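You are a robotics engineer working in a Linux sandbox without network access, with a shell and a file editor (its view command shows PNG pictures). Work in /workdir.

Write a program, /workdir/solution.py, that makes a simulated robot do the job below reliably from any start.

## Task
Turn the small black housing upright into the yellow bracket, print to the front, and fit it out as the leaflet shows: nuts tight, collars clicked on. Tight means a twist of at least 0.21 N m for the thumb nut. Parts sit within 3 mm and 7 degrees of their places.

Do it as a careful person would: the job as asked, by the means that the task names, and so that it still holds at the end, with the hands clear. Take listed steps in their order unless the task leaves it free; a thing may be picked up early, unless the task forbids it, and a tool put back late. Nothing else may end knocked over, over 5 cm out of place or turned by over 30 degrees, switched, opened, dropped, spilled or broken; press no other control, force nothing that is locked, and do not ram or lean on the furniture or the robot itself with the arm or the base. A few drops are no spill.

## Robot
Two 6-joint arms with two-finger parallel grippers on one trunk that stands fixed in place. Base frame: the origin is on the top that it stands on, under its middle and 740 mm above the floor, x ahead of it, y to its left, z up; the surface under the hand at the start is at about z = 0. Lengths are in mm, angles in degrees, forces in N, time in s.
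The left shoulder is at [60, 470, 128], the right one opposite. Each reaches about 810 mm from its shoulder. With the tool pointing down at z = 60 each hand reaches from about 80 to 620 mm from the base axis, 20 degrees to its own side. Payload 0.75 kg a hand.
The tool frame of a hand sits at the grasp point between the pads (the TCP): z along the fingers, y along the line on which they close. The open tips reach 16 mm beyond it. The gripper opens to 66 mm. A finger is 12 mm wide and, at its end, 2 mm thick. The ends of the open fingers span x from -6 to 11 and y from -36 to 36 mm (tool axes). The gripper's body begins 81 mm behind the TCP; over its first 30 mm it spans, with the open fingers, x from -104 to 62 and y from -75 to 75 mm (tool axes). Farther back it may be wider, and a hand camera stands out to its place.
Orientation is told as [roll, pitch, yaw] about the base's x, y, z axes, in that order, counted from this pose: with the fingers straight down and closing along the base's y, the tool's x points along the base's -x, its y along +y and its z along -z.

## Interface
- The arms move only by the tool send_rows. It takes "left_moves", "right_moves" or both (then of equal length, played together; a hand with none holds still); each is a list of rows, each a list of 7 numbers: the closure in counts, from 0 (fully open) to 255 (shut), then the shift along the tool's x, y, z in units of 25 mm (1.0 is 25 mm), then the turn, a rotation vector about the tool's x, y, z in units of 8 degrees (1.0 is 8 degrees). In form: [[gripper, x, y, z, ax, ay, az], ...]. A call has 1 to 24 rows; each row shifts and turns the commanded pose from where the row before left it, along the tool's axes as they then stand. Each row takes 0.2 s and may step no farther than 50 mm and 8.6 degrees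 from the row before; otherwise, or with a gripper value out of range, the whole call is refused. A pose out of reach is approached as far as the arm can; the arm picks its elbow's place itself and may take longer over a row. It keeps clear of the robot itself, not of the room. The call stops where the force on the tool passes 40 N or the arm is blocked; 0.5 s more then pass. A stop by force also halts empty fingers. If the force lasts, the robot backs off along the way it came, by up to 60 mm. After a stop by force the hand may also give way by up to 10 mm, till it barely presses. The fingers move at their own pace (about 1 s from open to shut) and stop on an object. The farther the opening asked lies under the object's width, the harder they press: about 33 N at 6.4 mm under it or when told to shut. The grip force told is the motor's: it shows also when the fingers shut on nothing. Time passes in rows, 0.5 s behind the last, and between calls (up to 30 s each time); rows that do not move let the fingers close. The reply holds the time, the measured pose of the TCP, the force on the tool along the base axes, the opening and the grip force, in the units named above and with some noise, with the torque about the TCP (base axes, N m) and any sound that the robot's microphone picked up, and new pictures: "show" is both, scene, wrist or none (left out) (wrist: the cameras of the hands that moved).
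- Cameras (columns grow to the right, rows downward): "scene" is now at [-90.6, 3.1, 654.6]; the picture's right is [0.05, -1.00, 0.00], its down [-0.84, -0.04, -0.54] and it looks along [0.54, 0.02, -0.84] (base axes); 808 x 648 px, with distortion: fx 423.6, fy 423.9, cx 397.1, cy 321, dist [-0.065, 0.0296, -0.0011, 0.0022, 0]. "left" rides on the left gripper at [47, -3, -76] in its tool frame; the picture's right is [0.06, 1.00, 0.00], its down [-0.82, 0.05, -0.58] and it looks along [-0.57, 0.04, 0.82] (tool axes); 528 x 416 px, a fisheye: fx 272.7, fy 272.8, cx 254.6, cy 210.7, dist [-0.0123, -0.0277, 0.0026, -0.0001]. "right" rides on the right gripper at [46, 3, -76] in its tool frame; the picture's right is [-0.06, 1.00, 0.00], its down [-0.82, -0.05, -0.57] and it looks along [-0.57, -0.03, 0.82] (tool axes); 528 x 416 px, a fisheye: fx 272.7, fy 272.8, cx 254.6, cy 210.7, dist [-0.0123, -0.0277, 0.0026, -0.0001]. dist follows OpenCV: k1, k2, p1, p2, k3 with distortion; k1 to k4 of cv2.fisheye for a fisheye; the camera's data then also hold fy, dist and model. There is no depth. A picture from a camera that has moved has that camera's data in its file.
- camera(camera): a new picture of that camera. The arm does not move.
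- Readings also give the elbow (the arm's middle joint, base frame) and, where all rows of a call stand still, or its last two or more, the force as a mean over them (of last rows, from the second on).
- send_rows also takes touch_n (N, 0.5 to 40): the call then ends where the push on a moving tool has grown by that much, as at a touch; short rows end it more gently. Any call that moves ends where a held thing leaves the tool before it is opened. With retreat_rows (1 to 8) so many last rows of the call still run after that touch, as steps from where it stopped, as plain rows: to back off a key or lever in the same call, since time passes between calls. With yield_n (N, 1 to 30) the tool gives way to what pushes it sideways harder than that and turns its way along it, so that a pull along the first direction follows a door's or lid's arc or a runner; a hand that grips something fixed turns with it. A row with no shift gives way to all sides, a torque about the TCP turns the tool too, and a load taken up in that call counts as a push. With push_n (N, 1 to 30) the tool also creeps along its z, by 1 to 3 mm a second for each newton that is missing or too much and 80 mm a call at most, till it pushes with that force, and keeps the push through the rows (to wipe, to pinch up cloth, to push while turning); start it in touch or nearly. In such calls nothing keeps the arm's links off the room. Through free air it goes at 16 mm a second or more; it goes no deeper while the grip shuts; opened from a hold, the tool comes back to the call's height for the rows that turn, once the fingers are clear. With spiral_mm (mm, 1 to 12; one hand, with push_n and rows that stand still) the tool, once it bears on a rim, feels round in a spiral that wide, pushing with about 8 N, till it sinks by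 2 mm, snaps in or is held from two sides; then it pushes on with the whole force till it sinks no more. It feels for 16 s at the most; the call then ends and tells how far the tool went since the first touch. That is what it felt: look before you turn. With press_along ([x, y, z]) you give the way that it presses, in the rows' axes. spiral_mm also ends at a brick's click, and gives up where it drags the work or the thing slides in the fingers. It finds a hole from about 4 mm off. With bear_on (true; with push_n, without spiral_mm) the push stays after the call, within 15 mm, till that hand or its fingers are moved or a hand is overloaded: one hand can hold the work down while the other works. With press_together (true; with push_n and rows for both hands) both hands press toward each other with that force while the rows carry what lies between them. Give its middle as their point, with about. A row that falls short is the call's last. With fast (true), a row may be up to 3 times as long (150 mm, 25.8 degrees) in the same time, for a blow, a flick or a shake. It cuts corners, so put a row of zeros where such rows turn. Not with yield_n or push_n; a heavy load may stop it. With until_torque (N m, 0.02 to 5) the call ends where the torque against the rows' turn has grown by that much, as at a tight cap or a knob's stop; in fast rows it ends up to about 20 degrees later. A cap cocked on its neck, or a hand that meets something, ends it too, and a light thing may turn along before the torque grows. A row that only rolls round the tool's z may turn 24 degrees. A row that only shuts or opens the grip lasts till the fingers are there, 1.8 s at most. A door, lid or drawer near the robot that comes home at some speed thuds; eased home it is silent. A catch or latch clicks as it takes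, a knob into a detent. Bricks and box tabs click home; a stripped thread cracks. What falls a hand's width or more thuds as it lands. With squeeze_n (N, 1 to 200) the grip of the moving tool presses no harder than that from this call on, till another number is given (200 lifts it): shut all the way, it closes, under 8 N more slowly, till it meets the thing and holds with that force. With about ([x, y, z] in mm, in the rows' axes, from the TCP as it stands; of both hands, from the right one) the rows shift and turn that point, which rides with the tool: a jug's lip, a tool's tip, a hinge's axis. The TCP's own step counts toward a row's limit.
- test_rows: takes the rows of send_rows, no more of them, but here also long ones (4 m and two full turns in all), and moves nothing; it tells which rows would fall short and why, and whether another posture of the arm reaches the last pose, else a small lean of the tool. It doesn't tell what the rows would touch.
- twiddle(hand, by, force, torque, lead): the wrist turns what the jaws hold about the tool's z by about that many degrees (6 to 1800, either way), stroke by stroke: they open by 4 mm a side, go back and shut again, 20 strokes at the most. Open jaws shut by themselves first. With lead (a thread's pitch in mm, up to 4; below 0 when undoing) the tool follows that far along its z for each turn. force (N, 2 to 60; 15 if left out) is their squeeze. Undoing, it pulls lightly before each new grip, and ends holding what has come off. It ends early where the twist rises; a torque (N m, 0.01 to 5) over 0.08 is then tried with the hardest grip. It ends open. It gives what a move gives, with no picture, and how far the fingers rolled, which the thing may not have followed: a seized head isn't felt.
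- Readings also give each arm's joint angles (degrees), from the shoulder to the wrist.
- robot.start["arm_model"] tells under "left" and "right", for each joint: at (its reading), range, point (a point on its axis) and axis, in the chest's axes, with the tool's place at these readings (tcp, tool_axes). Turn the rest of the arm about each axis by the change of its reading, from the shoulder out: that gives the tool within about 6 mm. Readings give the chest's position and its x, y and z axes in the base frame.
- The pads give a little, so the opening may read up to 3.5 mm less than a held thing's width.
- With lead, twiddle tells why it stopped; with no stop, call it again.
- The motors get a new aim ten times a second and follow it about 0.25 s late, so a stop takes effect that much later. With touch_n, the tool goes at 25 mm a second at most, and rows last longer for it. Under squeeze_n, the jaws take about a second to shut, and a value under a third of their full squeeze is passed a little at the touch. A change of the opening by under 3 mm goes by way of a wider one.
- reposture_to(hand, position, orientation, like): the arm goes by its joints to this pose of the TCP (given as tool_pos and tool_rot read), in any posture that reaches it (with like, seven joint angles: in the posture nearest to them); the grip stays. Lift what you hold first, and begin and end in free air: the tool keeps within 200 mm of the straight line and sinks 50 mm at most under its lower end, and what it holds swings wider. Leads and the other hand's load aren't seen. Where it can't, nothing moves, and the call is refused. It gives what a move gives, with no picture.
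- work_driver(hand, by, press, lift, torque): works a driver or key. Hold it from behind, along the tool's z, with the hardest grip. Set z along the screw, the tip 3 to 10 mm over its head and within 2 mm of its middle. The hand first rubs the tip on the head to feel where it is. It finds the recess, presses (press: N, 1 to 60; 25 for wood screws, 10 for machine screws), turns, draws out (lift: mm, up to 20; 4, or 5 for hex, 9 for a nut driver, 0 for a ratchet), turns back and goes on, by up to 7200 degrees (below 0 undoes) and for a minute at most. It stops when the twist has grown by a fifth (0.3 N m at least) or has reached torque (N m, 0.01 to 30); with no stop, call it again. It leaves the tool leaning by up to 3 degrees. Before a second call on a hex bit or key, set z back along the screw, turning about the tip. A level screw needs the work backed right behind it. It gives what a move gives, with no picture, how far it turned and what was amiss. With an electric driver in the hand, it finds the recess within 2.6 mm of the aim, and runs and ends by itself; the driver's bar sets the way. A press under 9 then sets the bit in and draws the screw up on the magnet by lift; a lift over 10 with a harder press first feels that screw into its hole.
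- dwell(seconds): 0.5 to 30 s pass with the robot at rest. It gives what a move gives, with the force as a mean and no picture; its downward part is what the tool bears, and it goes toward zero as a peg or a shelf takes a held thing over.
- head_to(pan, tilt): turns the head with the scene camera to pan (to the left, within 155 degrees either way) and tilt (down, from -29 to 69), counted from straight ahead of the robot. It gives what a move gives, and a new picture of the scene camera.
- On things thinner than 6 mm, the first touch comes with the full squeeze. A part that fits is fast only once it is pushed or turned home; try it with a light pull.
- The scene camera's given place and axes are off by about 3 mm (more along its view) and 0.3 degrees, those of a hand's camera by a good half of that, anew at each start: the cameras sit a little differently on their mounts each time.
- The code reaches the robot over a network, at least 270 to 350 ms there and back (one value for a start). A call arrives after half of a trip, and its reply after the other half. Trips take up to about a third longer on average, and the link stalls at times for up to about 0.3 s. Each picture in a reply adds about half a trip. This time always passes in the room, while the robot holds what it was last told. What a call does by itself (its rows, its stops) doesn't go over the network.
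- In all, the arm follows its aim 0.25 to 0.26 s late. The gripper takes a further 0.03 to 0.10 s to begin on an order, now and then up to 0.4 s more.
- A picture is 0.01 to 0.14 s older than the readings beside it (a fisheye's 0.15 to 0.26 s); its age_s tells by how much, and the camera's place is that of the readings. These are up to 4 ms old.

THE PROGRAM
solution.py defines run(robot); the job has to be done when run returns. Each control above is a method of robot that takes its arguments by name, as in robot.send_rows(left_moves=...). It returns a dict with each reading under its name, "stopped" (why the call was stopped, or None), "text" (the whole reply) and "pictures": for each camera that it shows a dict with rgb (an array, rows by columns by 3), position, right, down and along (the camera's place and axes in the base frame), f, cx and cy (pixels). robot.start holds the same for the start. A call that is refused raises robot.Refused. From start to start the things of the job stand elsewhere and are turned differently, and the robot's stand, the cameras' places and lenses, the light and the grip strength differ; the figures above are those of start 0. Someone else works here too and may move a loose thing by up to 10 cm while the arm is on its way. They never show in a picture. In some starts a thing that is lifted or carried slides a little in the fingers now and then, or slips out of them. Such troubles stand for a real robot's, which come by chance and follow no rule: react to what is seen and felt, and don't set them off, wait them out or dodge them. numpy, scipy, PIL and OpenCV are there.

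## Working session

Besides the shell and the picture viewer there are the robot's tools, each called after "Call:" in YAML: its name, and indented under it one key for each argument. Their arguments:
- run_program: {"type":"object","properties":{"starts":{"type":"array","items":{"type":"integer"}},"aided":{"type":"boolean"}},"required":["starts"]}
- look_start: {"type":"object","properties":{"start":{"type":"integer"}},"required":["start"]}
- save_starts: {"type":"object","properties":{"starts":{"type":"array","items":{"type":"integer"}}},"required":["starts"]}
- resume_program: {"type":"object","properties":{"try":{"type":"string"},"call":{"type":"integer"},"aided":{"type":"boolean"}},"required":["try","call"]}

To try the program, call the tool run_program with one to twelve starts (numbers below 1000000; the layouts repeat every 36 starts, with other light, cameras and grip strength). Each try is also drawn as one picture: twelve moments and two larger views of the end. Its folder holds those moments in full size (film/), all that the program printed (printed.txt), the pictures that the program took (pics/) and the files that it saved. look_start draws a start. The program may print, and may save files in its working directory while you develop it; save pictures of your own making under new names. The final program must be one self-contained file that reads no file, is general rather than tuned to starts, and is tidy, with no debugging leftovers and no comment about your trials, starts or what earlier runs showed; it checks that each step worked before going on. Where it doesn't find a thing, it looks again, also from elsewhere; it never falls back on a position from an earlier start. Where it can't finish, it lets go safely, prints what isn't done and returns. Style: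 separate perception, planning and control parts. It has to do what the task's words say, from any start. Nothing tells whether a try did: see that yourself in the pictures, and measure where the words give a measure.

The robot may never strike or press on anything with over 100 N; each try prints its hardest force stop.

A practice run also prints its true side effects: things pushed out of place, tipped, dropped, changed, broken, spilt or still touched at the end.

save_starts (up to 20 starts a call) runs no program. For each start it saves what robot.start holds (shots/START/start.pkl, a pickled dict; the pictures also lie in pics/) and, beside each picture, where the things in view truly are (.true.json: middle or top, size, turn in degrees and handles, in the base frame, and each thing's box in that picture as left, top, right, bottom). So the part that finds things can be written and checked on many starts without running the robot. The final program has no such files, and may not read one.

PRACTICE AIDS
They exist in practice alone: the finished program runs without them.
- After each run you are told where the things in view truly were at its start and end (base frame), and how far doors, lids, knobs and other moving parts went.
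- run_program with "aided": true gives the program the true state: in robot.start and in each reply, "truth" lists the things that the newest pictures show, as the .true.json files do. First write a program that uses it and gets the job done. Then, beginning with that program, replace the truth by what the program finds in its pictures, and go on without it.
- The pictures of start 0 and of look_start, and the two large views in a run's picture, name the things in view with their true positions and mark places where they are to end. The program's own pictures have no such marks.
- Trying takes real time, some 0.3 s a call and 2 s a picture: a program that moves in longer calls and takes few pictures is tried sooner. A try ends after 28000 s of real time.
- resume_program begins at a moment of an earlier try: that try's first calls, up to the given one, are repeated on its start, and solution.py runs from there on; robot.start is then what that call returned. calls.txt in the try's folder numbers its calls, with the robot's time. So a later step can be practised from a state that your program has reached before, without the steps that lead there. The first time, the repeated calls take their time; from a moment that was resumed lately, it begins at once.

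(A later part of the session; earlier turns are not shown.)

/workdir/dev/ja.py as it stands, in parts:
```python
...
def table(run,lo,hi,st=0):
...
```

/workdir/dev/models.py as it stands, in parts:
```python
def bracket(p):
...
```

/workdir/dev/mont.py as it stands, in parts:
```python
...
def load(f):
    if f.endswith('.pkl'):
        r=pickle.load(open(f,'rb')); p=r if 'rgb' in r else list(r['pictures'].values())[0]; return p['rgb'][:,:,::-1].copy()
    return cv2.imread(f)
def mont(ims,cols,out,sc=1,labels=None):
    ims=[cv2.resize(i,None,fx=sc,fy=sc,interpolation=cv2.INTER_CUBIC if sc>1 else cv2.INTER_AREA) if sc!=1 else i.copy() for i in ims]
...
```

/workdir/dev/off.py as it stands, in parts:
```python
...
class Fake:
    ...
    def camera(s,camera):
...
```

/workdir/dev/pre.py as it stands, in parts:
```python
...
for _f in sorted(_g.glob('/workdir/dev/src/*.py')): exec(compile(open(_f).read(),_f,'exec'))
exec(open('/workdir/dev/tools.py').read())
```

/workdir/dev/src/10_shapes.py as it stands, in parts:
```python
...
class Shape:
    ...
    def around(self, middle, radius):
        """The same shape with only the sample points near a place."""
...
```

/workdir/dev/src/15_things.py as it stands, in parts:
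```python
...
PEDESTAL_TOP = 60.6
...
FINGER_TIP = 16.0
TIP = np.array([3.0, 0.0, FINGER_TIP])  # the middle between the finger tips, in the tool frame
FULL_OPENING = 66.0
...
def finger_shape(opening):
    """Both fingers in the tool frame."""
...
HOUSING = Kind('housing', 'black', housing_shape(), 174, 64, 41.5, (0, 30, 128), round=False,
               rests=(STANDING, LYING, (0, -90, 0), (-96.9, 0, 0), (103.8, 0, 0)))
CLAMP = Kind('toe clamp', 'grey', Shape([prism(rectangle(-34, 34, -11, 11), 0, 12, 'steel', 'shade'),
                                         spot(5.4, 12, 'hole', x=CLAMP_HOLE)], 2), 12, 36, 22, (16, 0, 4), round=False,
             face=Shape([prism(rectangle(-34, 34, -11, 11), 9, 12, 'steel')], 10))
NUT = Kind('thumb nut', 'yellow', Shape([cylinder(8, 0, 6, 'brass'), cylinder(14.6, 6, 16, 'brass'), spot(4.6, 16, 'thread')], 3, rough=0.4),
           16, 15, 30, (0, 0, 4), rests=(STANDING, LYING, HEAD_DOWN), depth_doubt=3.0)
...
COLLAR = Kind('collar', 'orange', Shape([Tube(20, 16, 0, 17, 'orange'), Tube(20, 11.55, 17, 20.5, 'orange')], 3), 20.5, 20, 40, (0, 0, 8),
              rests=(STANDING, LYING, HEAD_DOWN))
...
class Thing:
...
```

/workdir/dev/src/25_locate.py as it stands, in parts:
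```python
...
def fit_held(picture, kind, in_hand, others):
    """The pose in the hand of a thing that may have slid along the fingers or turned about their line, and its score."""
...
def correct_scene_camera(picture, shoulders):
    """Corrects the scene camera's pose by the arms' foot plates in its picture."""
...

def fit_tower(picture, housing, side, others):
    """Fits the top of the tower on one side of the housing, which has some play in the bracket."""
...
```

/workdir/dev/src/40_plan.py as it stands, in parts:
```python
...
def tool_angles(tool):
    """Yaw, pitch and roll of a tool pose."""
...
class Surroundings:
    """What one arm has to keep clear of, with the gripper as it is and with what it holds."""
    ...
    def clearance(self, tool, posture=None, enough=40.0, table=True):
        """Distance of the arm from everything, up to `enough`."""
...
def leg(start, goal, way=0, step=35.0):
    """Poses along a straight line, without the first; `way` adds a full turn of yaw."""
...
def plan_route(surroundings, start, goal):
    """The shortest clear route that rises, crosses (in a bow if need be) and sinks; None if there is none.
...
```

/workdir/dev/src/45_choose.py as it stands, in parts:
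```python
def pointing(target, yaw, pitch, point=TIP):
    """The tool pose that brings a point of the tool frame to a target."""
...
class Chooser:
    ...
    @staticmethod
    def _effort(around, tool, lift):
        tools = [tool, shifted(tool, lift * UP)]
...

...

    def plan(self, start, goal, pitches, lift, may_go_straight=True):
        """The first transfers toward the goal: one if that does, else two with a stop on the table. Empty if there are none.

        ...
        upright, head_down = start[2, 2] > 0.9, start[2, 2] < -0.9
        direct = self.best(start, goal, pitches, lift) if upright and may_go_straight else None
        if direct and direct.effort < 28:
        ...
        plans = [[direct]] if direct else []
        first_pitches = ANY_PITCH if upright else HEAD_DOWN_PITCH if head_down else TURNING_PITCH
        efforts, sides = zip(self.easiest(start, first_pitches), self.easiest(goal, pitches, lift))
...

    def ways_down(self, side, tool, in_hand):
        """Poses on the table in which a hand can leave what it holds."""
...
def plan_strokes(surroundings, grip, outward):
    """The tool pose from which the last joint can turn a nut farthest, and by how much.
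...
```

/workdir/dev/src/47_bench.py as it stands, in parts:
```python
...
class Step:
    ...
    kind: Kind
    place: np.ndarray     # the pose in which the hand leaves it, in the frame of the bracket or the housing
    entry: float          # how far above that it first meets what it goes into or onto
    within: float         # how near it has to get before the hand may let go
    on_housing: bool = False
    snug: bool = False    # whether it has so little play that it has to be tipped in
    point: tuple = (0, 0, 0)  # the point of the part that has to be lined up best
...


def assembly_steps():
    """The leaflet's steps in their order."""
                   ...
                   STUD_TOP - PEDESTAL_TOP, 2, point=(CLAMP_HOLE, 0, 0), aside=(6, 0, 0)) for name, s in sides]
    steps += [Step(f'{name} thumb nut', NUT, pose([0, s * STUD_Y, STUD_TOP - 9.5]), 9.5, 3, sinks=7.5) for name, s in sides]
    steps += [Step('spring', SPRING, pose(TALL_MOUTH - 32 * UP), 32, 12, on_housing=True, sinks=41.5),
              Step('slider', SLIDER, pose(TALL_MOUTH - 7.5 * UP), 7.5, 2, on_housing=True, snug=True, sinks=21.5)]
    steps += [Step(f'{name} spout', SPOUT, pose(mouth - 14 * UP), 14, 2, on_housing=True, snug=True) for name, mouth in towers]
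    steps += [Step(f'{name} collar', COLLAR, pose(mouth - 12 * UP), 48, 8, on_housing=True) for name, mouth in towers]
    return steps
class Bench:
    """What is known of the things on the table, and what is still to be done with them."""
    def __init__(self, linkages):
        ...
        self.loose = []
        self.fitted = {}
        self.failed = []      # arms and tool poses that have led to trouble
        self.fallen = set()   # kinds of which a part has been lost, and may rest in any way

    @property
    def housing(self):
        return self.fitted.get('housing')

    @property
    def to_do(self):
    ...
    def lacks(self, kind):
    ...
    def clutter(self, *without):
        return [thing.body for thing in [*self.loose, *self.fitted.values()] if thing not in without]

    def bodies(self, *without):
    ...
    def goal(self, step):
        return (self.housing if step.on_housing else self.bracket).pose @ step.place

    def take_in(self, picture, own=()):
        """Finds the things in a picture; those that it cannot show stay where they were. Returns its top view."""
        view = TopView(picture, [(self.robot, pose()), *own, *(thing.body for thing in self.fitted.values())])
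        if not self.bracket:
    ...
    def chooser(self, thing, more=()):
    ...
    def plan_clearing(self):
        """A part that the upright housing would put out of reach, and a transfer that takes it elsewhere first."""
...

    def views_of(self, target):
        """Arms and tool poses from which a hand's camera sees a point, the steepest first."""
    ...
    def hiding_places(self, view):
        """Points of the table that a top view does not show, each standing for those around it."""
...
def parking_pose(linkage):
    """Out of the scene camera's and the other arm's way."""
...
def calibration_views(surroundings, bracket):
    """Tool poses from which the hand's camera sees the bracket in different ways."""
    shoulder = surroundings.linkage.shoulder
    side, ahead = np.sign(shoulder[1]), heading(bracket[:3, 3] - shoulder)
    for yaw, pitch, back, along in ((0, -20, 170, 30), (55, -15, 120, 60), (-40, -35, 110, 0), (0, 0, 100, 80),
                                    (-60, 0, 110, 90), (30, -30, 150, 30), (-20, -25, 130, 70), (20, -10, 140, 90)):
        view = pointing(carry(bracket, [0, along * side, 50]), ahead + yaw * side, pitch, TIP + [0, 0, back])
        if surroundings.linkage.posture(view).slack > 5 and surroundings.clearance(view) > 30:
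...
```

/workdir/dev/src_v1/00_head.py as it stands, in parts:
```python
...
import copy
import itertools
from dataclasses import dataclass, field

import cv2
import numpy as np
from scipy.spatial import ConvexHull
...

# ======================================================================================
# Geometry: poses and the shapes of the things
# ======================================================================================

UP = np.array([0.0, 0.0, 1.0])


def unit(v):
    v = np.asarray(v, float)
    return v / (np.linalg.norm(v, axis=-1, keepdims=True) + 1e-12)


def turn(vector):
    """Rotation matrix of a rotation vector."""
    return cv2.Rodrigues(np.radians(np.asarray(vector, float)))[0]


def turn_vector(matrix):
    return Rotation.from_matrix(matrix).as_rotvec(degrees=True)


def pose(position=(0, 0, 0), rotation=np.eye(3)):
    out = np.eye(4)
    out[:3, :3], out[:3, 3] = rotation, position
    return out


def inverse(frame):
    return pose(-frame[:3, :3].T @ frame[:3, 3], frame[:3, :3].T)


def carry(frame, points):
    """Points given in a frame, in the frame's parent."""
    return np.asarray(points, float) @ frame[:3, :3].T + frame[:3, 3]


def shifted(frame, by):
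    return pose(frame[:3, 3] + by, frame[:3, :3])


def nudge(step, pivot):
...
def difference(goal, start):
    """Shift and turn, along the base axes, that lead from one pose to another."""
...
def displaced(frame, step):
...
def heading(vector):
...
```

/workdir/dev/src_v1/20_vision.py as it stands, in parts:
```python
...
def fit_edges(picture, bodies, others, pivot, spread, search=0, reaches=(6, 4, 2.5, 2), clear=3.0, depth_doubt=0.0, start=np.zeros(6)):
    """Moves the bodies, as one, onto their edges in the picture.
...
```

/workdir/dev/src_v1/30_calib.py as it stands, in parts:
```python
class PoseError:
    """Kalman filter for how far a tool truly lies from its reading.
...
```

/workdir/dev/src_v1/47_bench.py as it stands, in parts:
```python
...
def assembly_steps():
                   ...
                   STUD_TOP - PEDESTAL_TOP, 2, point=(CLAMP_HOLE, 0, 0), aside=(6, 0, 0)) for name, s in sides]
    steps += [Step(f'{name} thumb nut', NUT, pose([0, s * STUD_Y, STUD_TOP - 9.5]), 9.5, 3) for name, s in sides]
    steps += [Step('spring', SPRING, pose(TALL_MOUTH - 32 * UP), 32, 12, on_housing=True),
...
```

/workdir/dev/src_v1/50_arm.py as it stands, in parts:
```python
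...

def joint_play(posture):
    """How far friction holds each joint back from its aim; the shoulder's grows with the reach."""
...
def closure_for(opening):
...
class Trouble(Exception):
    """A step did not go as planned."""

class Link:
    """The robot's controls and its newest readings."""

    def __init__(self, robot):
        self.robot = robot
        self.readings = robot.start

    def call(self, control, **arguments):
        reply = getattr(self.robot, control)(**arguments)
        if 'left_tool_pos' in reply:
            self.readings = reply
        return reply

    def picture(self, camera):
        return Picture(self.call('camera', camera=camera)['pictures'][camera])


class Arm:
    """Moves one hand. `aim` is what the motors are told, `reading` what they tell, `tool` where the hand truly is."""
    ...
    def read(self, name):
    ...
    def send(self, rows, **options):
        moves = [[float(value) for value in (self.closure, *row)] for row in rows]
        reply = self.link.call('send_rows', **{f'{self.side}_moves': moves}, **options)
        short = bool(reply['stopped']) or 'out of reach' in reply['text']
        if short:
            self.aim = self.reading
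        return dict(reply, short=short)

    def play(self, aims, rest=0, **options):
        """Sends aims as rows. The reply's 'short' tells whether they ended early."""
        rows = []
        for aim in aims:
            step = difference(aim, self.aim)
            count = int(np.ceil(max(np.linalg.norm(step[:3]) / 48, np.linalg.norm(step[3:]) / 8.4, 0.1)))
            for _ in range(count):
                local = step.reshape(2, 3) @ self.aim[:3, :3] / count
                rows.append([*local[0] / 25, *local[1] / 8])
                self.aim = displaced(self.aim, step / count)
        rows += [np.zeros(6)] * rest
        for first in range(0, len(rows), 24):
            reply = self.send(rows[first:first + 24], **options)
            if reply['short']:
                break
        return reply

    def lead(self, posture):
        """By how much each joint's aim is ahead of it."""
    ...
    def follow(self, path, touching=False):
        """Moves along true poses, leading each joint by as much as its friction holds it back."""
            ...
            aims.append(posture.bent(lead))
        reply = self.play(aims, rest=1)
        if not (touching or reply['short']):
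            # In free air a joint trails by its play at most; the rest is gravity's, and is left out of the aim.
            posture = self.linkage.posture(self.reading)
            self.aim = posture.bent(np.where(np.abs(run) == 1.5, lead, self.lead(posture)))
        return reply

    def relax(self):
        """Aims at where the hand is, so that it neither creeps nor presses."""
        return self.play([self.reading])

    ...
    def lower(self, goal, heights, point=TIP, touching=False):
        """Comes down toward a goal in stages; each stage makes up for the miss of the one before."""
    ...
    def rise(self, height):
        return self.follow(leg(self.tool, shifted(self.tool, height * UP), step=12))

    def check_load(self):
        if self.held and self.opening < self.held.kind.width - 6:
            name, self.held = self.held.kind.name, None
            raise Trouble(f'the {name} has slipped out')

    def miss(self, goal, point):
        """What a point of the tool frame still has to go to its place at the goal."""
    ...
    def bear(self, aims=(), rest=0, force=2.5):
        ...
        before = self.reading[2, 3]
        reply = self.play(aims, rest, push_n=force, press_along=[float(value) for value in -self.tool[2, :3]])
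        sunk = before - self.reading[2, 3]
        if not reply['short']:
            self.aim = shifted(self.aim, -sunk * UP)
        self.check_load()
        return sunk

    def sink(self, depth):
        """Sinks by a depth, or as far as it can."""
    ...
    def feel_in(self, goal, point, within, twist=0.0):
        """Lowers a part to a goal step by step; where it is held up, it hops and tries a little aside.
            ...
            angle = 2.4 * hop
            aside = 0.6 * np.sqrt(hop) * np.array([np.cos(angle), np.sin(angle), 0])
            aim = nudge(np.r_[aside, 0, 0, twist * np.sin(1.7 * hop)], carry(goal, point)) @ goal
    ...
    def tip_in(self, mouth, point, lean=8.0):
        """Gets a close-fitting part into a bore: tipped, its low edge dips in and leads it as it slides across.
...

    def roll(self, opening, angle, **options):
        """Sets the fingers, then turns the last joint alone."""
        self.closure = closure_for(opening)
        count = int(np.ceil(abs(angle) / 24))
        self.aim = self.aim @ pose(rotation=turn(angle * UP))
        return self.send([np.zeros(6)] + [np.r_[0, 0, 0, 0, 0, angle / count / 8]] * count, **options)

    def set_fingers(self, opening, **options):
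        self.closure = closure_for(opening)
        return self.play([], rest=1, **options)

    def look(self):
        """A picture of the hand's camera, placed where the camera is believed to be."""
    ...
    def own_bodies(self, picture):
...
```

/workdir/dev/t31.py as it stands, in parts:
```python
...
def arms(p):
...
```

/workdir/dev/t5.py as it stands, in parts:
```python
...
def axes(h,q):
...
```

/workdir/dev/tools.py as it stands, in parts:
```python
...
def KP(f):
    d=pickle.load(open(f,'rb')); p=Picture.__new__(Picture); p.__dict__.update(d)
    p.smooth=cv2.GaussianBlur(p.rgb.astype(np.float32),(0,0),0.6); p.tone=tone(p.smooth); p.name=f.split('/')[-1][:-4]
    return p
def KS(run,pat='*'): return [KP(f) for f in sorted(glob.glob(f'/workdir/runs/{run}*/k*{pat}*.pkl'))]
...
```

```bash
cd /workdir/dev; python3 - <<'E'
def sub(p,*pairs):
    s=open(p).read()
    for a,b in zip(pairs[::2],pairs[1::2]):
        assert s.count(a)==1,(p,a,s.count(a))
        s=s.replace(a,b)
    open(p,'w').write(s)
sub('src/00_head.py','import itertools\nfrom dataclasses import dataclass, field\n','import itertools\nfrom contextlib import suppress\nfrom dataclasses import dataclass, field\nfrom functools import partial\n')
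s=open('src/25_locate.py').read()
s=s[:s.index('def fit_tower')]+'''def fit_seat(picture, base, seat, others):
    """Fits the part of a thing around a point at which another is to go in or on."""
    return fit_edges(picture, [(base.kind.shape.around(seat, 38), base.pose)], others, carry(base.pose, seat),
                     [1.5, 1.5, 0.3, 0.1, 0.1, 0.01 if base.spins_freely else 0.7], search=6, reaches=(3, 2.5, 2))


'''
open('src/25_locate.py','w').write(s)
sub('src/27_survey.py',"orange, green = ramp(red, 0.3, 0.5),","orange, green = ramp(red + 0.15 * blue, 0.15, 0.3),",
'''class PoseError''' if False else '''    return np.percentile(inside.sum(1), 85) > 1.4 * rim.sum()
''','''    return np.percentile(inside.sum(1), 85) > 1.4 * rim.sum()


def find_in_place(picture, thing, others):
    """A fitted part as a picture shows it, or None if it is not where it belongs."""
    fit = fit_edges(picture, [thing.body], others, thing.middle, [1.5, 1.5, 1, 0.7, 0.7, 0.01 if thing.spins_freely else 1.5],
                    search=5, depth_doubt=thing.kind.depth_doubt)
    log('   in place', round(fit.score, 2), fit.count, fit.step)
    seated = fit.score > 0.35 and np.linalg.norm(fit.step[:3]) < 4.5 and np.linalg.norm(fit.step[3:]) < 6
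    return Thing(thing.kind, shifted(thing.pose, fit.step[:3] * [1, 1, 0])) if seated else None
''')
sub('src/45_choose.py',", lift, may_go_straight=True):",", lift):","if upright and may_go_straight else","if upright else")
sub('src/47_bench.py',
"    place: np.ndarray     # the pose in which the hand leaves it, in the frame of the bracket or the housing\n","    place: np.ndarray     # the pose in which the hand leaves it, in the frame of its base\n",
"    on_housing: bool = False\n","    base: str = ''        # the step whose part it goes into or onto, if not the bracket\n",
"STUD_TOP - 9.5]), 9.5, 3, sinks=7.5)","STUD_TOP - 9.5]), 9.5, 3)",
"32, 12, on_housing=True, sinks","32, 12, 'housing', sinks",
"7.5, 2, on_housing=True, snug","7.5, 2, 'housing', snug",
"14, 2, on_housing=True, snug","14, 2, 'housing', snug",
"COLLAR, pose(mouth - 12 * UP), 48, 8, on_housing=True) for name, mouth in towers]","COLLAR, pose(2 * UP), 48, 8, f'{name} spout', point=(0, 0, 17)) for name, _ in towers]",
"        self.fitted = {}\n","        self.fitted = {}\n        self.presumed = None  # a part that has left the hand near its place, but has not been seen there yet\n",
'''    @property
    def housing(self):
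        return self.fitted.get('housing')

''','''    @property
    def placed(self):
        return [thing for thing in (*self.fitted.values(), self.presumed) if thing]

''',
"for thing in [*self.loose, *self.fitted.values()] if","for thing in self.loose + self.placed if",
"return (self.housing if step.on_housing else self.bracket).pose @ step.place","return self.fitted.get(step.base, self.bracket).pose @ step.place",
"for thing in self.fitted.values())])","for thing in self.placed)])",
"heading(bracket[:3, 3] - shoulder)","heading(bracket.middle - shoulder)",
"pointing(carry(bracket, [0,","pointing(carry(bracket.pose, [0,")
sub('src/50_arm.py',
'''class Link:
    """The robot's controls and its newest readings."""
''','''class Mishap(Trouble):
    """A part may have fallen or been knocked over."""


class Link:
    """The robot's controls and its newest readings."""
''',
'''        self.readings = robot.start

    def call(self, control, **arguments):
        reply = getattr(self.robot, control)(**arguments)
''','''        self.readings = robot.start
        self.clicks = 0  # catches that were heard to take, less those heard to let go

    def call(self, control, **arguments):
        try:
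            reply = getattr(self.robot, control)(**arguments)
        except self.robot.Refused as refusal:
            raise Trouble(f'{control} was refused: {refusal}') from refusal
        heard = reply.get('heard') or ''
        self.clicks += heard.count('snap') - heard.count('pop')
''',
'''        moves = [[float(value) for value in (self.closure, *row)] for row in rows]
        reply = self.link.call('send_rows', **{f'{self.side}_moves': moves}, **options)
        short = bool(reply['stopped']) or 'out of reach' in reply['text']
        if short:
            self.aim = self.reading
        return dict(reply, short=short)

    def play(self, aims, rest=0, **options):
        """Sends aims as rows. The reply's 'short' tells whether they ended early."""
        rows = []
        for aim in aims:
            step = difference(aim, self.aim)
            count = int(np.ceil(max(np.linalg.norm(step[:3]) / 48, np.linalg.norm(step[3:]) / 8.4, 0.1)))
            for _ in range(count):
                local = step.reshape(2, 3) @ self.aim[:3, :3] / count
                rows.append([*local[0] / 25, *local[1] / 8])
                self.aim = displaced(self.aim, step / count)
        rows += [np.zeros(6)] * rest
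        for first in range(0, len(rows), 24):
            reply = self.send(rows[first:first + 24], **options)
            if reply['short']:
                break
        return reply
''','''        """Sends shifts and turns along the tool's axes. Tells whether they all ran."""
        for first in range(0, len(rows), 24):
            batch = rows[first:first + 24]
            moves = [[float(value) for value in (self.closure, *row[:3] / 25, *row[3:] / 8)] for row in batch]
            reply = self.link.call('send_rows', **{f'{self.side}_moves': moves}, **options)
            short = reply['stopped'] or 'out of reach' in reply['text']
            for row in batch:
                self.aim = self.reading if short else self.aim @ pose(row[:3], turn(row[3:]))
            if self.held and ('left the tool' in reply['text'] or self.opening < self.held.kind.width - 9):
                name, self.held = self.held.kind.name, None
                raise Mishap(f'the {name} has slipped out of the fingers')
            if short:
                return False
        return True

    def play(self, aims, rest=0, **options):
        """Sends aims, and then some rows at rest. Tells whether they all ran."""
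        rows, last = [], self.aim
        for aim in aims:
            step = difference(aim, last)
            count = int(np.ceil(max(np.linalg.norm(step[:3]) / 48, np.linalg.norm(step[3:]) / 8.4, 0.1)))
            for _ in range(count):
                rows.append((step.reshape(2, 3) @ last[:3, :3]).ravel() / count)
                last = displaced(last, step / count)
        return self.send(rows + [np.zeros(6)] * rest, **options)
''',
'''        reply = self.play(aims, rest=1)
        if not (touching or reply['short']):''','''        arrived = self.play(aims, rest=1)
        if arrived and not touching:''',
'''lead, self.lead(posture)))
        return reply''','''lead, self.lead(posture)))
        return arrived''',
"        return self.play([self.reading])","        self.play(leg(self.aim, self.reading, step=6))",
"        return self.follow(leg(self.tool, shifted(self.tool, height * UP), step=12))","        self.follow(leg(self.tool, shifted(self.tool, height * UP), step=12))",
'''    def check_load(self):
        if self.held and self.opening < self.held.kind.width - 6:
            name, self.held = self.held.kind.name, None
            raise Trouble(f'the {name} has slipped out')

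''','',
'''        reply = self.play(aims, rest, push_n''','''        complete = self.play(aims, rest, push_n''',
'''        if not reply['short']:
            self.aim = shifted(self.aim, -sunk * UP)
        self.check_load()
''','''        if complete:
            self.aim = shifted(self.aim, -sunk * UP)
''',
"                self.check_load()\n","",
"aside = 0.6 * np.sqrt(hop)","aside = 0.8 * np.sqrt(hop)",
'''    def roll(self, opening, angle, **options):
        """Sets the fingers, then turns the last joint alone."""
        self.closure = closure_for(opening)
        count = int(np.ceil(abs(angle) / 24))
        self.aim = self.aim @ pose(rotation=turn(angle * UP))
        return self.send([np.zeros(6)] + [np.r_[0, 0, 0, 0, 0, angle / count / 8]] * count, **options)

    def set_fingers(self, opening, **options):
        self.closure = closure_for(opening)
        return self.play([], rest=1, **options)
''','''    def click_on(self, clicks):
        """Presses the held part down, harder and harder, until the count of clicks is reached. Tells whether it is."""
        if self.link.clicks < clicks:
            self.sink(6)
        for _ in range(9):
            if self.link.clicks >= clicks or self.read('force')[2] > 20:
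                break
            self.play([shifted(self.aim, -2.5 * UP)], rest=3)
            log('   press', self.tool[:3, 3], self.read('force'))
        self.relax()
        return self.link.clicks >= clicks

    def roll(self, opening, angle, pace=24.0, **options):
        """Sets the fingers, then turns the last joint alone. Tells whether it turned all the way."""
        self.closure = closure_for(opening)
        count = int(abs(angle) // pace) + 1
        return self.send([np.zeros(6)] + [np.r_[0, 0, 0, angle / count * UP]] * count, **options)

    def tighten(self, room):
        """Turns what the fingers hold in small steps, until it is tight or they slip. Returns the greatest twist."""
        most = 0.0
        for count in range(int(room / 3)):
            self.play([self.aim @ pose(rotation=turn(3 * UP))], rest=2)
            most = max(most, self.twist)
            log('   tighten', round(self.twist, 2), self.opening)
            if most > TWIST_WANTED or self.twist < most - 0.15 or count > 3 and most < 0.12:
                break
        self.relax()
        return most

    def set_fingers(self, opening):
        self.closure = closure_for(opening)
        self.play([], rest=1)
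''',
'''def joint_play(posture):''','''# The twist is read with the wrist's friction in it, so these lie well above the 0.21 N m that a nut needs.
TWIST_WANTED, TWIST_ENOUGH = 0.37, 0.31


def joint_play(posture):''')
open('src/60_job.py','w').write('''# ======================================================================================
# Control: the job
# ======================================================================================

class Job:
    def __init__(self, robot):
        self.link = Link(robot)
        self.arms = {side: Arm(self.link, side) for side in ('left', 'right')}
        self.bench = Bench({side: arm.linkage for side, arm in self.arms.items()})

    def tasks(self):
        """What has to be done, in order."""
        yield 'find the bracket', self.find_bracket
        for side in self.arms:
            yield f'calibrate the {side} arm', partial(self.calibrate, side)
        for step in self.bench.steps:
            yield f'fit the {step.name}', partial(self.fit, step)
            if step.kind is NUT:
                yield f'tighten the {step.name}', partial(self.screw_down, step)

    def insist(self, name, task, tries=7):
        """Tries a task until it has worked, and withdraws after each try that has not. Tells whether it has."""
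        for _ in range(tries):
            try:
                task()
                return True
            except Trouble as trouble:
                print(f'Could not {name}: {trouble}.')
                log('TROUBLE', name, trouble)
                self.withdraw()
        return False

    # ---- moving about

    def go(self, arm, goal):
        """Takes a clear route to a tool pose."""
        load = (arm.held.kind.shape, arm.in_hand) if arm.held else None
        opening = max(arm.opening, FULL_OPENING * (1 - arm.closure / 255))
        path = plan_route(Surroundings(arm.linkage, self.bench.bodies(), opening, load), arm.tool, goal)
        if path:
            arm.parked = False
            if arm.follow(path):
                return
        self.bench.failed.append((arm.side, goal))
        raise Trouble('the arm was stopped on its way' if path else 'there is no clear route')

    def park(self, *arms):
        for arm in arms or self.arms.values():
            if not arm.parked:
                self.go(arm, parking_pose(arm.linkage))
                arm.parked = True

    def use(self, side):
        """An arm, with the other one out of its way."""
        self.park(*(arm for arm in self.arms.values() if arm.side != side))
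        return self.arms[side]

    def withdraw(self):
        """Leaves what a hand holds on the table, and parks the arms."""
        for arm in self.arms.values():
            with suppress(Trouble):
                if arm.held:
                    self.put_away(arm)
            for _ in range(3):
                with suppress(Trouble):
                    if not arm.parked:
                        arm.relax()
                        if arm.closure == closure_for(0):
                            arm.set_fingers(arm.opening + 10)
                        arm.rise(45)
                        self.park(arm)

    # ---- looking

    def survey(self):
        """Takes in the table with the scene camera, and returns its top view."""
        self.park()
        picture = self.link.picture('scene')
        correct_scene_camera(picture, [arm.linkage.shoulder for arm in self.arms.values()])
        view = self.bench.take_in(picture)
        keep(picture, 'scene', B=self.bench.bracket and self.bench.bracket.pose, loose=[(t.kind.name, t.pose) for t in self.bench.loose])
        log('SURVEY', *[f'{t.kind.name[-6:]}{t.middle[:2].round()}' + ('' if t.pose[2, 2] > 0.9 else 'L') for t in self.bench.loose], self.bench.leaflet and self.bench.leaflet.pose[:2, 3])
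        return view

    def find_bracket(self):
        self.bench.take_in(self.link.picture('scene'))
        self.park()
        self.bench.bracket = None  # the arms may have hidden a part of it
        self.survey()
        for pan in (35, -35, 0):
            if not self.bench.bracket:
                self.link.call('head_to', pan=pan, tilt=50)
                self.survey()
        if not self.bench.bracket:
            raise Trouble('it is not to be seen')

    def observe(self, arm):
        """A picture from a hand at rest, whose pose is corrected by the bracket in it."""
        arm.relax()
        picture = arm.look()
        fit = arm.localise(picture, [self.bench.bracket.body], self.bench.clutter())
        log('localise', round(fit.score, 2), fit.count, fit.step)
        return picture

    def looks_at(self, target, count):
        """So many hands' pictures of a point, from different sides, each with its arm."""
        for side, view in itertools.islice(self.bench.views_of(target), 0, None, 3):
            with suppress(Trouble):
                arm = self.use(side)
                arm.closure = closure_for(FULL_OPENING)
                self.go(arm, view)
                count -= 1
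                yield arm, self.observe(arm)
            if count == 0:
                return

    def search(self, kind, view):
        """Looks where the scene camera cannot, until no part of a kind is missing."""
        for place in itertools.islice(self.bench.hiding_places(view), 12):
            log('SEARCH', place)
            for arm, picture in self.looks_at(place, 1):
                self.bench.take_in(picture, arm.own_bodies(picture))
                keep(picture, 'search', B=self.bench.bracket.pose, w=arm.opening, loose=[(t.kind.name, t.pose) for t in self.bench.loose])
            if not self.bench.lacks(kind):
                return
        raise Trouble(f'a {kind.name} is not to be seen')

    def calibrate(self, side):
        """Learns an arm's errors from a few views of the bracket."""
        arm, good = self.use(side), 0
        for goal in calibration_views(Surroundings(arm.linkage, self.bench.bodies(), FULL_OPENING), self.bench.bracket):
            with suppress(Trouble):
                self.go(arm, goal)
                arm.relax()
                picture = arm.look()
                arm.calibrate_mount(picture)
                fit = arm.localise(picture, [self.bench.bracket.body], self.bench.clutter())
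                log('calibrate', arm.side, arm.mount[:3, 3], round(fit.score, 2), fit.count, fit.step)
                keep(picture, 'cal', B=self.bench.bracket.pose)
                good += fit.score > 0.7
            if good == 4:
                return
        if good < 2:
            raise Trouble('its camera does not find the bracket')

    # ---- picking up and putting down

    def pick(self, arm, thing, grasp):
        """Takes a thing up, or returns False if it turns out to rest elsewhere."""
        kind, bench = thing.kind, self.bench
        arm.closure = closure_for(kind.width + 20)
        self.go(arm, shifted(thing.pose @ grasp, 42 * UP))
        picture = self.observe(arm)
        seen = locate(picture, thing, bench.bodies(thing) + arm.own_bodies(picture), kind in bench.fallen)
        keep(picture, 'measure', B=bench.bracket.pose, thing=(seen or thing).pose, kind=kind.name, w=arm.opening, prior=thing.pose)
        if not seen:
            bench.loose.remove(thing)
            bench.failed.append((arm.side, arm.tool))
            raise Trouble(f'the {kind.name} is not where it was')
        off, thing.pose = difference(seen.pose, thing.pose), seen.pose
        log('measure', kind.name, off)
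        if np.linalg.norm(off) > 16:
            return False
        goal = thing.pose @ grasp
        arm.lower(goal, (12, 4, 0))
        if np.linalg.norm(arm.miss(goal, TIP)) > 2:
            arm.lower(goal, [0])
        arm.relax()
        if np.linalg.norm(arm.miss(goal, TIP)) < 4.5:
            arm.set_fingers(0)
        log('closed', arm.opening, difference(goal, arm.tool))
        if abs(arm.opening - kind.width) > 7:
            bench.failed.append((arm.side, goal))
            raise Mishap(f'the fingers did not get hold of the {kind.name}')
        bench.loose.remove(thing)
        arm.take(thing)
        arm.rise(30)
        return True

    def measure_load(self, arm, picture):
        """Corrects the pose of the held thing in the hand."""
        others = [(finger_shape(arm.opening), picture.tool)] + self.bench.bodies()
        in_hand, score = fit_held(picture, arm.held.kind, arm.as_gripped, others)
        log('load', round(score, 2), carry(in_hand, arm.held.kind.grip) - carry(arm.as_gripped, arm.held.kind.grip), turn_vector(in_hand[:3, :3] @ arm.as_gripped[:3, :3].T))
        if score > 0.35:
            arm.in_hand = in_hand
        keep(picture, 'load', B=self.bench.bracket.pose, thing=picture.tool @ arm.in_hand, kind=arm.held.kind.name, w=arm.opening, gripped=arm.as_gripped, fitted=[(t.kind.name, t.pose) for t in self.bench.placed])

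    def hold_at(self, arm, frame):
        """Brings the held thing to a pose, also if it has slid in the fingers on the way. Returns a picture from there."""
        for _ in range(3):
            self.go(arm, frame @ inverse(arm.in_hand))
            picture, before = self.observe(arm), arm.in_hand
            self.measure_load(arm, picture)
            if np.linalg.norm(difference(arm.in_hand, before) * [1, 1, 1, 2, 2, 2]) < 8:
                return picture
            arm.as_gripped = arm.in_hand
        raise Trouble(f'the {arm.held.kind.name} does not stay put in the fingers')

    def set_down(self, arm, goal):
        """Leaves the held thing on the table."""
        thing = arm.held
        self.hold_at(arm, shifted(goal, 26 * UP))
        arm.lower(goal @ inverse(arm.in_hand), (14, 6), carry(arm.in_hand, thing.kind.middle))
        arm.sink(20)
        log('down', difference(arm.tool @ arm.in_hand, goal), arm.read('force'))
        thing.pose = shifted(goal, difference(arm.tool @ arm.in_hand, goal)[:3] * [1, 1, 0])
        self.bench.loose.append(thing)
        arm.let_go()

    def put_away(self, arm):
        """Frees a hand: onto a free spot if there is a way to one, else onto what is under it."""
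        for goal in itertools.islice(self.bench.chooser(arm.held).ways_down(arm.side, arm.tool, arm.in_hand), 4):
            with suppress(Trouble):
                self.set_down(arm, goal)
            if not arm.held:
                return
        arm.sink(300)
        arm.let_go()

    def make_room(self):
        """Moves the parts that the upright housing would put out of reach."""
        for _ in range(5):
            thing, transfer = self.bench.plan_clearing()
            if not thing:
                return
            log('CLEAR', thing.kind.name, thing.middle, transfer.side, tool_angles(transfer.grasp), transfer.goal[:3, 3])
            arm = self.use(transfer.side)
            if self.pick(arm, thing, transfer.grasp):
                self.set_down(arm, transfer.goal)

    def bring(self, step):
        """Gets a part for a step into a hand, by way of the table if need be. Returns the arm and the part's goal."""
        for _ in range(6):
            thing, plan = self.bench.plan(step)
            if not plan:
                raise Trouble(f'no {step.kind.name} can be reached')
            log('PLAN', step.name, thing.pose[:3, 3], [(t.side, tool_angles(t.grasp), t.goal[:3, 3], round(t.effort)) for t in plan])
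            arm = self.use(plan[0].side)
            if self.pick(arm, thing, plan[0].grasp):
                if len(plan) == 1:
                    return arm, plan[0].goal
                self.set_down(arm, plan[0].goal)
        raise Trouble(f'the {step.kind.name} does not get to its place')

    # ---- fitting

    def on_seat(self, arm, picture, step, goal):
        """The goal, corrected by where a picture shows the tower or the spout that the part goes to."""
        if not step.base:
            return goal
        base = self.bench.fitted[step.base]
        fit = fit_seat(picture, base, step.place[:3, 3] + step.entry * UP, arm.own_bodies(picture) + self.bench.bodies(base))
        log('seat', round(fit.score, 2), fit.count, fit.step)
        return fit.motion @ goal if fit.score > 0.4 and fit.count > 18 else goal

    def align(self, arm, step, goal):
        """Holds the part just over its place, lined up by the camera. Returns the corrected goal."""
        picture = self.hold_at(arm, goal @ pose(step.aside + (step.entry + 24) * UP))
        near = self.on_seat(arm, picture, step, goal) @ pose(np.multiply(step.aside, 0.5))
        arm.lower(near @ inverse(arm.in_hand), (step.entry + 18, step.entry + 12), carry(arm.in_hand, step.point))
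        picture = self.observe(arm)
        self.measure_load(arm, picture)
        goal = self.on_seat(arm, picture, step, goal)
        if Surroundings(arm.linkage, self.bench.bodies(), arm.opening).clearance(goal @ inverse(arm.in_hand)) < -4:
            raise Trouble(f'the {step.kind.name} has shifted too far in the fingers')
        return goal

    def insert(self, arm, step, goal):
        """Feels the held part into its place. Tells whether it is there."""
        tool, point, clicks = goal @ inverse(arm.in_hand), carry(arm.in_hand, step.point), self.link.clicks
        if not step.snug:
            arm.lower(tool, (step.entry + 7, step.entry + 3), point)
        elif arm.tip_in(shifted(tool, step.entry * UP), point):
            tool = shifted(tool, -arm.miss(tool, point) * [1, 1, 0])
        else:
            return False
        if not arm.feel_in(tool, point, step.within, twist=1.2 * (not step.kind.round)):
            return False
        if step.kind is COLLAR:
            return arm.click_on(clicks + 1) or arm.click_on(clicks + 1)
        self.measure_load(arm, self.observe(arm))
        log('home', difference(arm.tool @ arm.in_hand, goal))
        return carry(arm.tool @ arm.in_hand, step.point)[2] - carry(goal, step.point)[2] < step.within + 2

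    def seat(self, arm, step, goal):
        """Gets the held part into its place, and returns that as it was seen."""
        for _ in range(3):
            seen = self.align(arm, step, goal)
            if self.insert(arm, step, seen):
                return seen
            log('NOT IN', step.name)
            arm.rise(max(5, seen[2, 3] + step.entry + 15 - (arm.tool @ arm.in_hand)[2, 3]))
        self.bench.failed.append((arm.side, arm.tool))
        raise Trouble('it does not go in')

    def confirm(self, step, arm, picture):
        """Books a step as done if a hand's picture shows its part in place."""
        bench, thing = self.bench, self.bench.presumed
        keep(picture, 'after', B=bench.bracket.pose, w=arm.opening, thing=thing.pose, kind=thing.kind.name, fitted=[(t.kind.name, t.pose) for t in bench.fitted.values()])
        if step.sinks:
            thing = shows_in_bore(picture, step.kind, thing.pose[:3, 3] + (step.sinks + step.entry) * UP) and thing
        else:
            thing = find_in_place(picture, thing, bench.bodies(thing) + arm.own_bodies(picture))
        log('confirm', step.name, bool(thing))
        if thing:
            bench.fitted[step.name], bench.presumed = thing, None
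        return bool(thing)

    def fit(self, step):
        """One try at a step of the leaflet."""
        bench, view = self.bench, self.survey()
        if bench.lacks(step.kind):
            if bench.presumed and any(self.confirm(step, *look) for look in self.looks_at(bench.presumed.middle, 3)):
                return
            self.search(step.kind, view)
        bench.presumed = None
        if step.kind is HOUSING:
            self.make_room()
        goal = bench.goal(step)
        try:
            arm, goal = self.bring(step)
            goal = self.seat(arm, step, goal)
            arm.let_go()
        except Mishap:
            bench.fallen.add(step.kind)
            bench.presumed = Thing(step.kind, shifted(goal, -step.sinks * UP))
            raise
        bench.presumed = Thing(step.kind, shifted(goal, -step.sinks * UP))
        if not self.confirm(step, arm, self.observe(arm)):
            raise Trouble('it is not seen in its place')

    def screw_down(self, step):
        """Runs a nut down its stud in strokes of the last joint, and tightens it."""
        bench, nut = self.bench, self.bench.fitted[step.name]
        grip = bench.goal(step)[:3, 3] * [1, 1, 0] + (PEDESTAL_TOP + CLAMP.height + 8) * UP
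        side, start, stroke = bench.plan_turning(nut, grip)
        log('strokes', side, stroke, start is not None and tool_angles(start))
        if stroke < 20:
            raise Trouble('there is no room to turn it')
        arm, middle, wide = self.use(side), start @ pose(rotation=turn(stroke / 2 * UP)), NUT.width + 10
        arm.closure = closure_for(wide + 2)
        self.go(arm, shifted(middle, 36 * UP))
        self.observe(arm)
        arm.lower(middle, (12, 5, 0))
        arm.relax()

        def rolled():
            return turn_vector(start[:3, :3].T @ arm.tool[:3, :3])[2]

        turned, twist = 0.0, 0.0
        try:
            for _ in range(int(4000 / stroke) + 6):
                if np.linalg.norm(arm.miss(middle, FINGER_TIP * UP)) > 6:
                    raise Trouble('the fingers are not round it')
                arm.roll(wide, -rolled())
                free = arm.roll(0, stroke, pace=24 if turned < 1800 else 12, until_torque=0.18)
                turned += rolled()
                log('stroke', round(turned), round(rolled()), -arm.miss(middle, FINGER_TIP * UP), arm.opening, round(arm.twist, 2), arm.read('force'))
                if abs(arm.opening - NUT.width) > 4:
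                    raise Trouble('the fingers have lost it')
                if not free:
                    arm.roll(wide, -rolled())
                    arm.set_fingers(0)
                    if (twist := arm.tighten(min(stroke, 60))) > TWIST_ENOUGH:
                        break
        finally:
            arm.roll(wide, stroke / 2 - rolled())
        arm.rise(35)
        log('TIGHT', twist, turned)
        if twist <= TWIST_ENOUGH:
            raise Trouble('it does not get tight')
        bench.presumed, nut.pose = nut, pose(grip - 8 * UP)
        del bench.fitted[step.name]
        ok = self.confirm(step, arm, self.observe(arm))
        bench.fitted[step.name], bench.presumed = nut, None


def run(robot):
    job = Job(robot)
    tasks = list(job.tasks())
    while tasks and job.insist(*tasks[0]):
        tasks.pop(0)
    job.withdraw()
    print('Not done: ' + ', '.join(name for name, _ in tasks) + '.' if tasks else 'The cable guide is assembled.')
''')
sub('src/50_arm.py','''    def look(self):''','''    def take(self, thing):
        """Notes that the fingers have shut on a thing, which has drawn it into their middle."""
        self.held, self.in_hand = thing, inverse(self.tool) @ thing.pose
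        self.in_hand[1, 3] -= carry(self.in_hand, thing.kind.grip)[1]
        self.as_gripped = self.in_hand

    def let_go(self):
        """Opens a little and draws the fingers off the held thing."""
        thing, self.held = Thing(self.held.kind, self.tool @ self.in_hand), None
        self.relax()
        self.set_fingers(thing.kind.width + 10)
        self.rise(thing.top - carry(self.tool, TIP)[2] + 22)

    def look(self):''')
sub('src/47_bench.py','''    def views_of(self''','''    def plan_turning(self, nut, grip):
        """The arm that can turn a nut farthest in one stroke, the tool pose from which, and how far."""
        outward = unit((grip - self.bracket.middle) * [1, 1, 0])
        options = [(side, *plan_strokes(Surroundings(linkage, self.bodies(nut), NUT.width + 10), grip, outward))
                   for side, linkage in self.linkages.items()]
        return max(options, key=lambda option: option[2] + 30 * (self.linkages[option[0]].shoulder @ outward > 0) * (option[2] > 20))

    def views_of(self''')
E
cat > exp/h.py <<'E'


# ---------------- development harness ----------------
import pickle, time, os, traceback
np.set_printoptions(suppress=True, precision=1, linewidth=250)
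_LOG = open('log.txt', 'a', buffering=1)
def log(*a):
    __builtins__['print'](f'[{Spy.n}]', *a, file=_LOG) if isinstance(__builtins__, dict) else __builtins__.print(f'[{Spy.n}]', *a, file=_LOG)
class Spy:
    n = 0
    calls = []
    def __init__(self, robot):
        self.robot = robot; self.start = robot.start; self.Refused = robot.Refused; self.truth = robot.start.get('truth')
    def __getattr__(self, name):
        def call(**k):
            r = getattr(self.robot, name)(**k)
            Spy.n += 1
            if r.get('truth') is not None: self.truth = r['truth']
            extra = [l[:150] for l in r['text'].split('\n') if l.strip() and not l.startswith(('t:', 'left_', 'right_', 'chest', 'head pan', 'left joints allow', 'right joints allow', 'stops so far'))]
            if name != 'camera' and extra: log('    !', *extra)
            Spy.calls.append((Spy.n, name, k, {a: b for a, b in r.items() if a != 'pictures'}))
            return r
        return call
def keep(picture, tag, **more):
    d = dict(jpg=cv2.imencode('.png', picture.rgb)[1], pose=picture.pose, focal=picture.focal, middle=picture.middle, k=picture.k, fisheye=picture.fisheye,
             tool=getattr(picture, 'tool', None), reading=getattr(picture, 'reading', None), **more)
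    pickle.dump(d, open(f'k{Spy.n:04d}_{tag}.pkl', 'wb'))
def finish():
    pickle.dump(dict(calls=Spy.calls), open('calls.pkl', 'wb'))
def checkpoint(name, state):
    link = state.link; robot = link.robot; link.robot = None
    readings = link.readings; link.readings = {k: v for k, v in readings.items() if k != 'pictures'}
    class P(pickle.Pickler):
        def persistent_id(self, o):
            if isinstance(o, (Kind, Shape, type, dict)):
                for k, v in globals().items():
                    if o is v and k.isidentifier() and not k.startswith('__') and (not isinstance(o, type) or o.__module__ == Arm.__module__): return k
    with open(f'cp_{name}.pkl', 'wb') as f: P(f).dump((Spy.n, state))
    link.robot = robot; link.readings = readings
def restore(path, robot):
    class U(pickle.Unpickler):
        def persistent_load(self, k): return globals()[k]
    Spy.n, state = U(open(path, 'rb')).load()
    state.link.robot = robot; state.bench.steps = assembly_steps()
    return state
_insist = Job.insist
def insist(self, name, task, **k):
    checkpoint(name.replace('the ', '').replace(' ', '_'), self)
    log('TASK', name, 't', self.link.readings['t'], 'cpu', round(time.process_time()))
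    return _insist(self, name, task, **k)
Job.insist = insist
experiment = run
def run(robot):
    try: experiment(Spy(robot))
    except Exception: log(traceback.format_exc()); print(traceback.format_exc()[-120:])
    finally: log('END cpu', round(time.process_time())); finish()
E
python3 - <<'E'
p='/workdir/dev/tools.py'; s=open(p).read()
s=s.replace("p.__dict__.update(d)\n","p.__dict__.update(d)\n    if 'jpg' in d: p.rgb=cv2.imdecode(d['jpg'],1)\n")
open(p,'w').write(s)
p='/workdir/dev/mont.py'; s=open(p).read()
s=s.replace("r=pickle.load(open(f,'rb'));","r=pickle.load(open(f,'rb'))\n        if 'jpg' in r: return cv2.imdecode(r['jpg'],1)[:,:,::-1].copy()\n       ")
open(p,'w').write(s)
E
./b.sh /dev/null && echo built; cat t31.py; df -h /workdir | tail -1
```

```text
built
exec(open('/workdir/dev/pre.py').read())
LOG=[]
def log(*a): LOG.append(a)
s0=pickle.load(open('/workdir/shots/0/start.pkl','rb'))
L={h:Linkage(s0['arm_model'][h],np.array(s0['chest position'])) for h in('left','right')}
def arms(p):
    out=[(robot_shape([l.shoulder for l in L.values()]),pose())]
    if hasattr(p,'last'):
        for h in L:
            T=toolpose(p.last,h); _,sh,el,wr=L[h].posture(T).points[:4]
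            out+=[(finger_shape(66),T),(Shape([prism(rectangle(-104,62,-75,75),-130,-76,'black'),prism(rectangle(-45,45,-45,45),-230,-130,'black')],50),T)]
            for a,b in((sh,el),(el,wr)):
                c=np.array(list(itertools.product((-45,45),repeat=3))); out.append((Shape([Solid(a+c,b+c,'black')],500),pose()))
    return out
def survey(p):
    correct_scene_camera(p,[l.shoulder for l in L.values()])
    v=TopView(p,arms(p)); out=[]; T=[time.time()]
    for w in ([BRACKET],[LEAFLET],[HOUSING],[COLLAR]*2,[NUT]*2,[SPRING],[CLAMP,CLAMP,SPOUT,SPOUT,SLIDER]):
        if w[0] is COLLAR: v.free0=v.free.copy()
        out+=v.find(w); T.append(time.time())
    return v,out,np.diff(T)
def show(v,out):
    im=cv2.cvtColor(np.uint8(255*np.maximum.reduce([v.colours[k] for k in('grey','orange','green','yellow','black')])*(.4+.6*v.free0)),8)
    for t in out:
        for o in v.shadow(t.body): cv2.polylines(im,[cv2.convexHull(np.int32(o*16))],True,(0,0,255),1,8,4)
    return im[::-1,::-1]
if __name__=='__main__':
  ims=[]; S={}; E=[]
  for f in sys.argv[1:]:
    LOG.clear()
    p=SP(int(f)) if f.isdigit() else KP(sorted(glob.glob(f'/workdir/runs/{f}/k*scene.pkl'))[0]); v,out,T=survey(p)
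    tr=[t for t in map(truth_thing,p.truth) if t]; msg=[]
    for a in LOG: S.setdefault(a[2],[]).append(a[3])
    for t in out:
        if t.kind in(BRACKET,LEAFLET): continue
        o=min([o for o in tr if o.kind is t.kind] or [t],key=lambda o:np.linalg.norm(o.middle-t.middle))
        d=np.linalg.norm(t.middle-o.middle); a=angle_between(t.pose[:3,2],o.pose[:3,2]) if t.kind.round else np.linalg.norm(turn_vector(t.pose[:3,:3]@o.pose[:3,:3].T))
        if d>22 or a>6 or o is t: msg.append(f'BAD {t.kind.name} {t.middle.round()} d{d:.0f} a{a:.0f} vis{v.visible_share(t):.1f}')
    v.free=v.free0
    pr=[(t.middle[:2],o.middle[:2]) for t in out for o in tr if t.kind is o.kind and np.linalg.norm(t.middle-o.middle)<25]
    a=np.array([x[0]@[1,1j] for x in pr]); b=np.array([x[1]@[1,1j] for x in pr]); A=np.c_[a-250,np.ones(len(a))]; c=np.linalg.lstsq(A,b-a,rcond=None)[0]
    E.append([c[0].real*100,np.degrees(c[0].imag),c[1].real,c[1].imag,np.abs(A@c-b+a).max(),np.abs(b-a).max()])
    for o in tr:
        if not any(t.kind is o.kind and np.linalg.norm(t.middle-o.middle)<22 for t in out): msg.append(f'MISS {o.kind.name} {o.middle.round()} vis{v.visible_share(o):.1f}')
    if sum(t.kind in(BRACKET,LEAFLET) for t in out)<2: msg.append('NO FIXTURE')
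    if msg: print(f,round(T.sum(),1),msg); ims.append(show(v,out))
  print({k:np.percentile(x,[0,10,50]).round(2) for k,x in S.items()})
  if ims: mont(ims[:6],3,'v.jpg',.8)
  print('scale% rot dx dy resid max',np.std(E,0),np.mean(E,0),np.abs(E).max(0))
/dev/vda        252G  2.9G   79G   4% /
```

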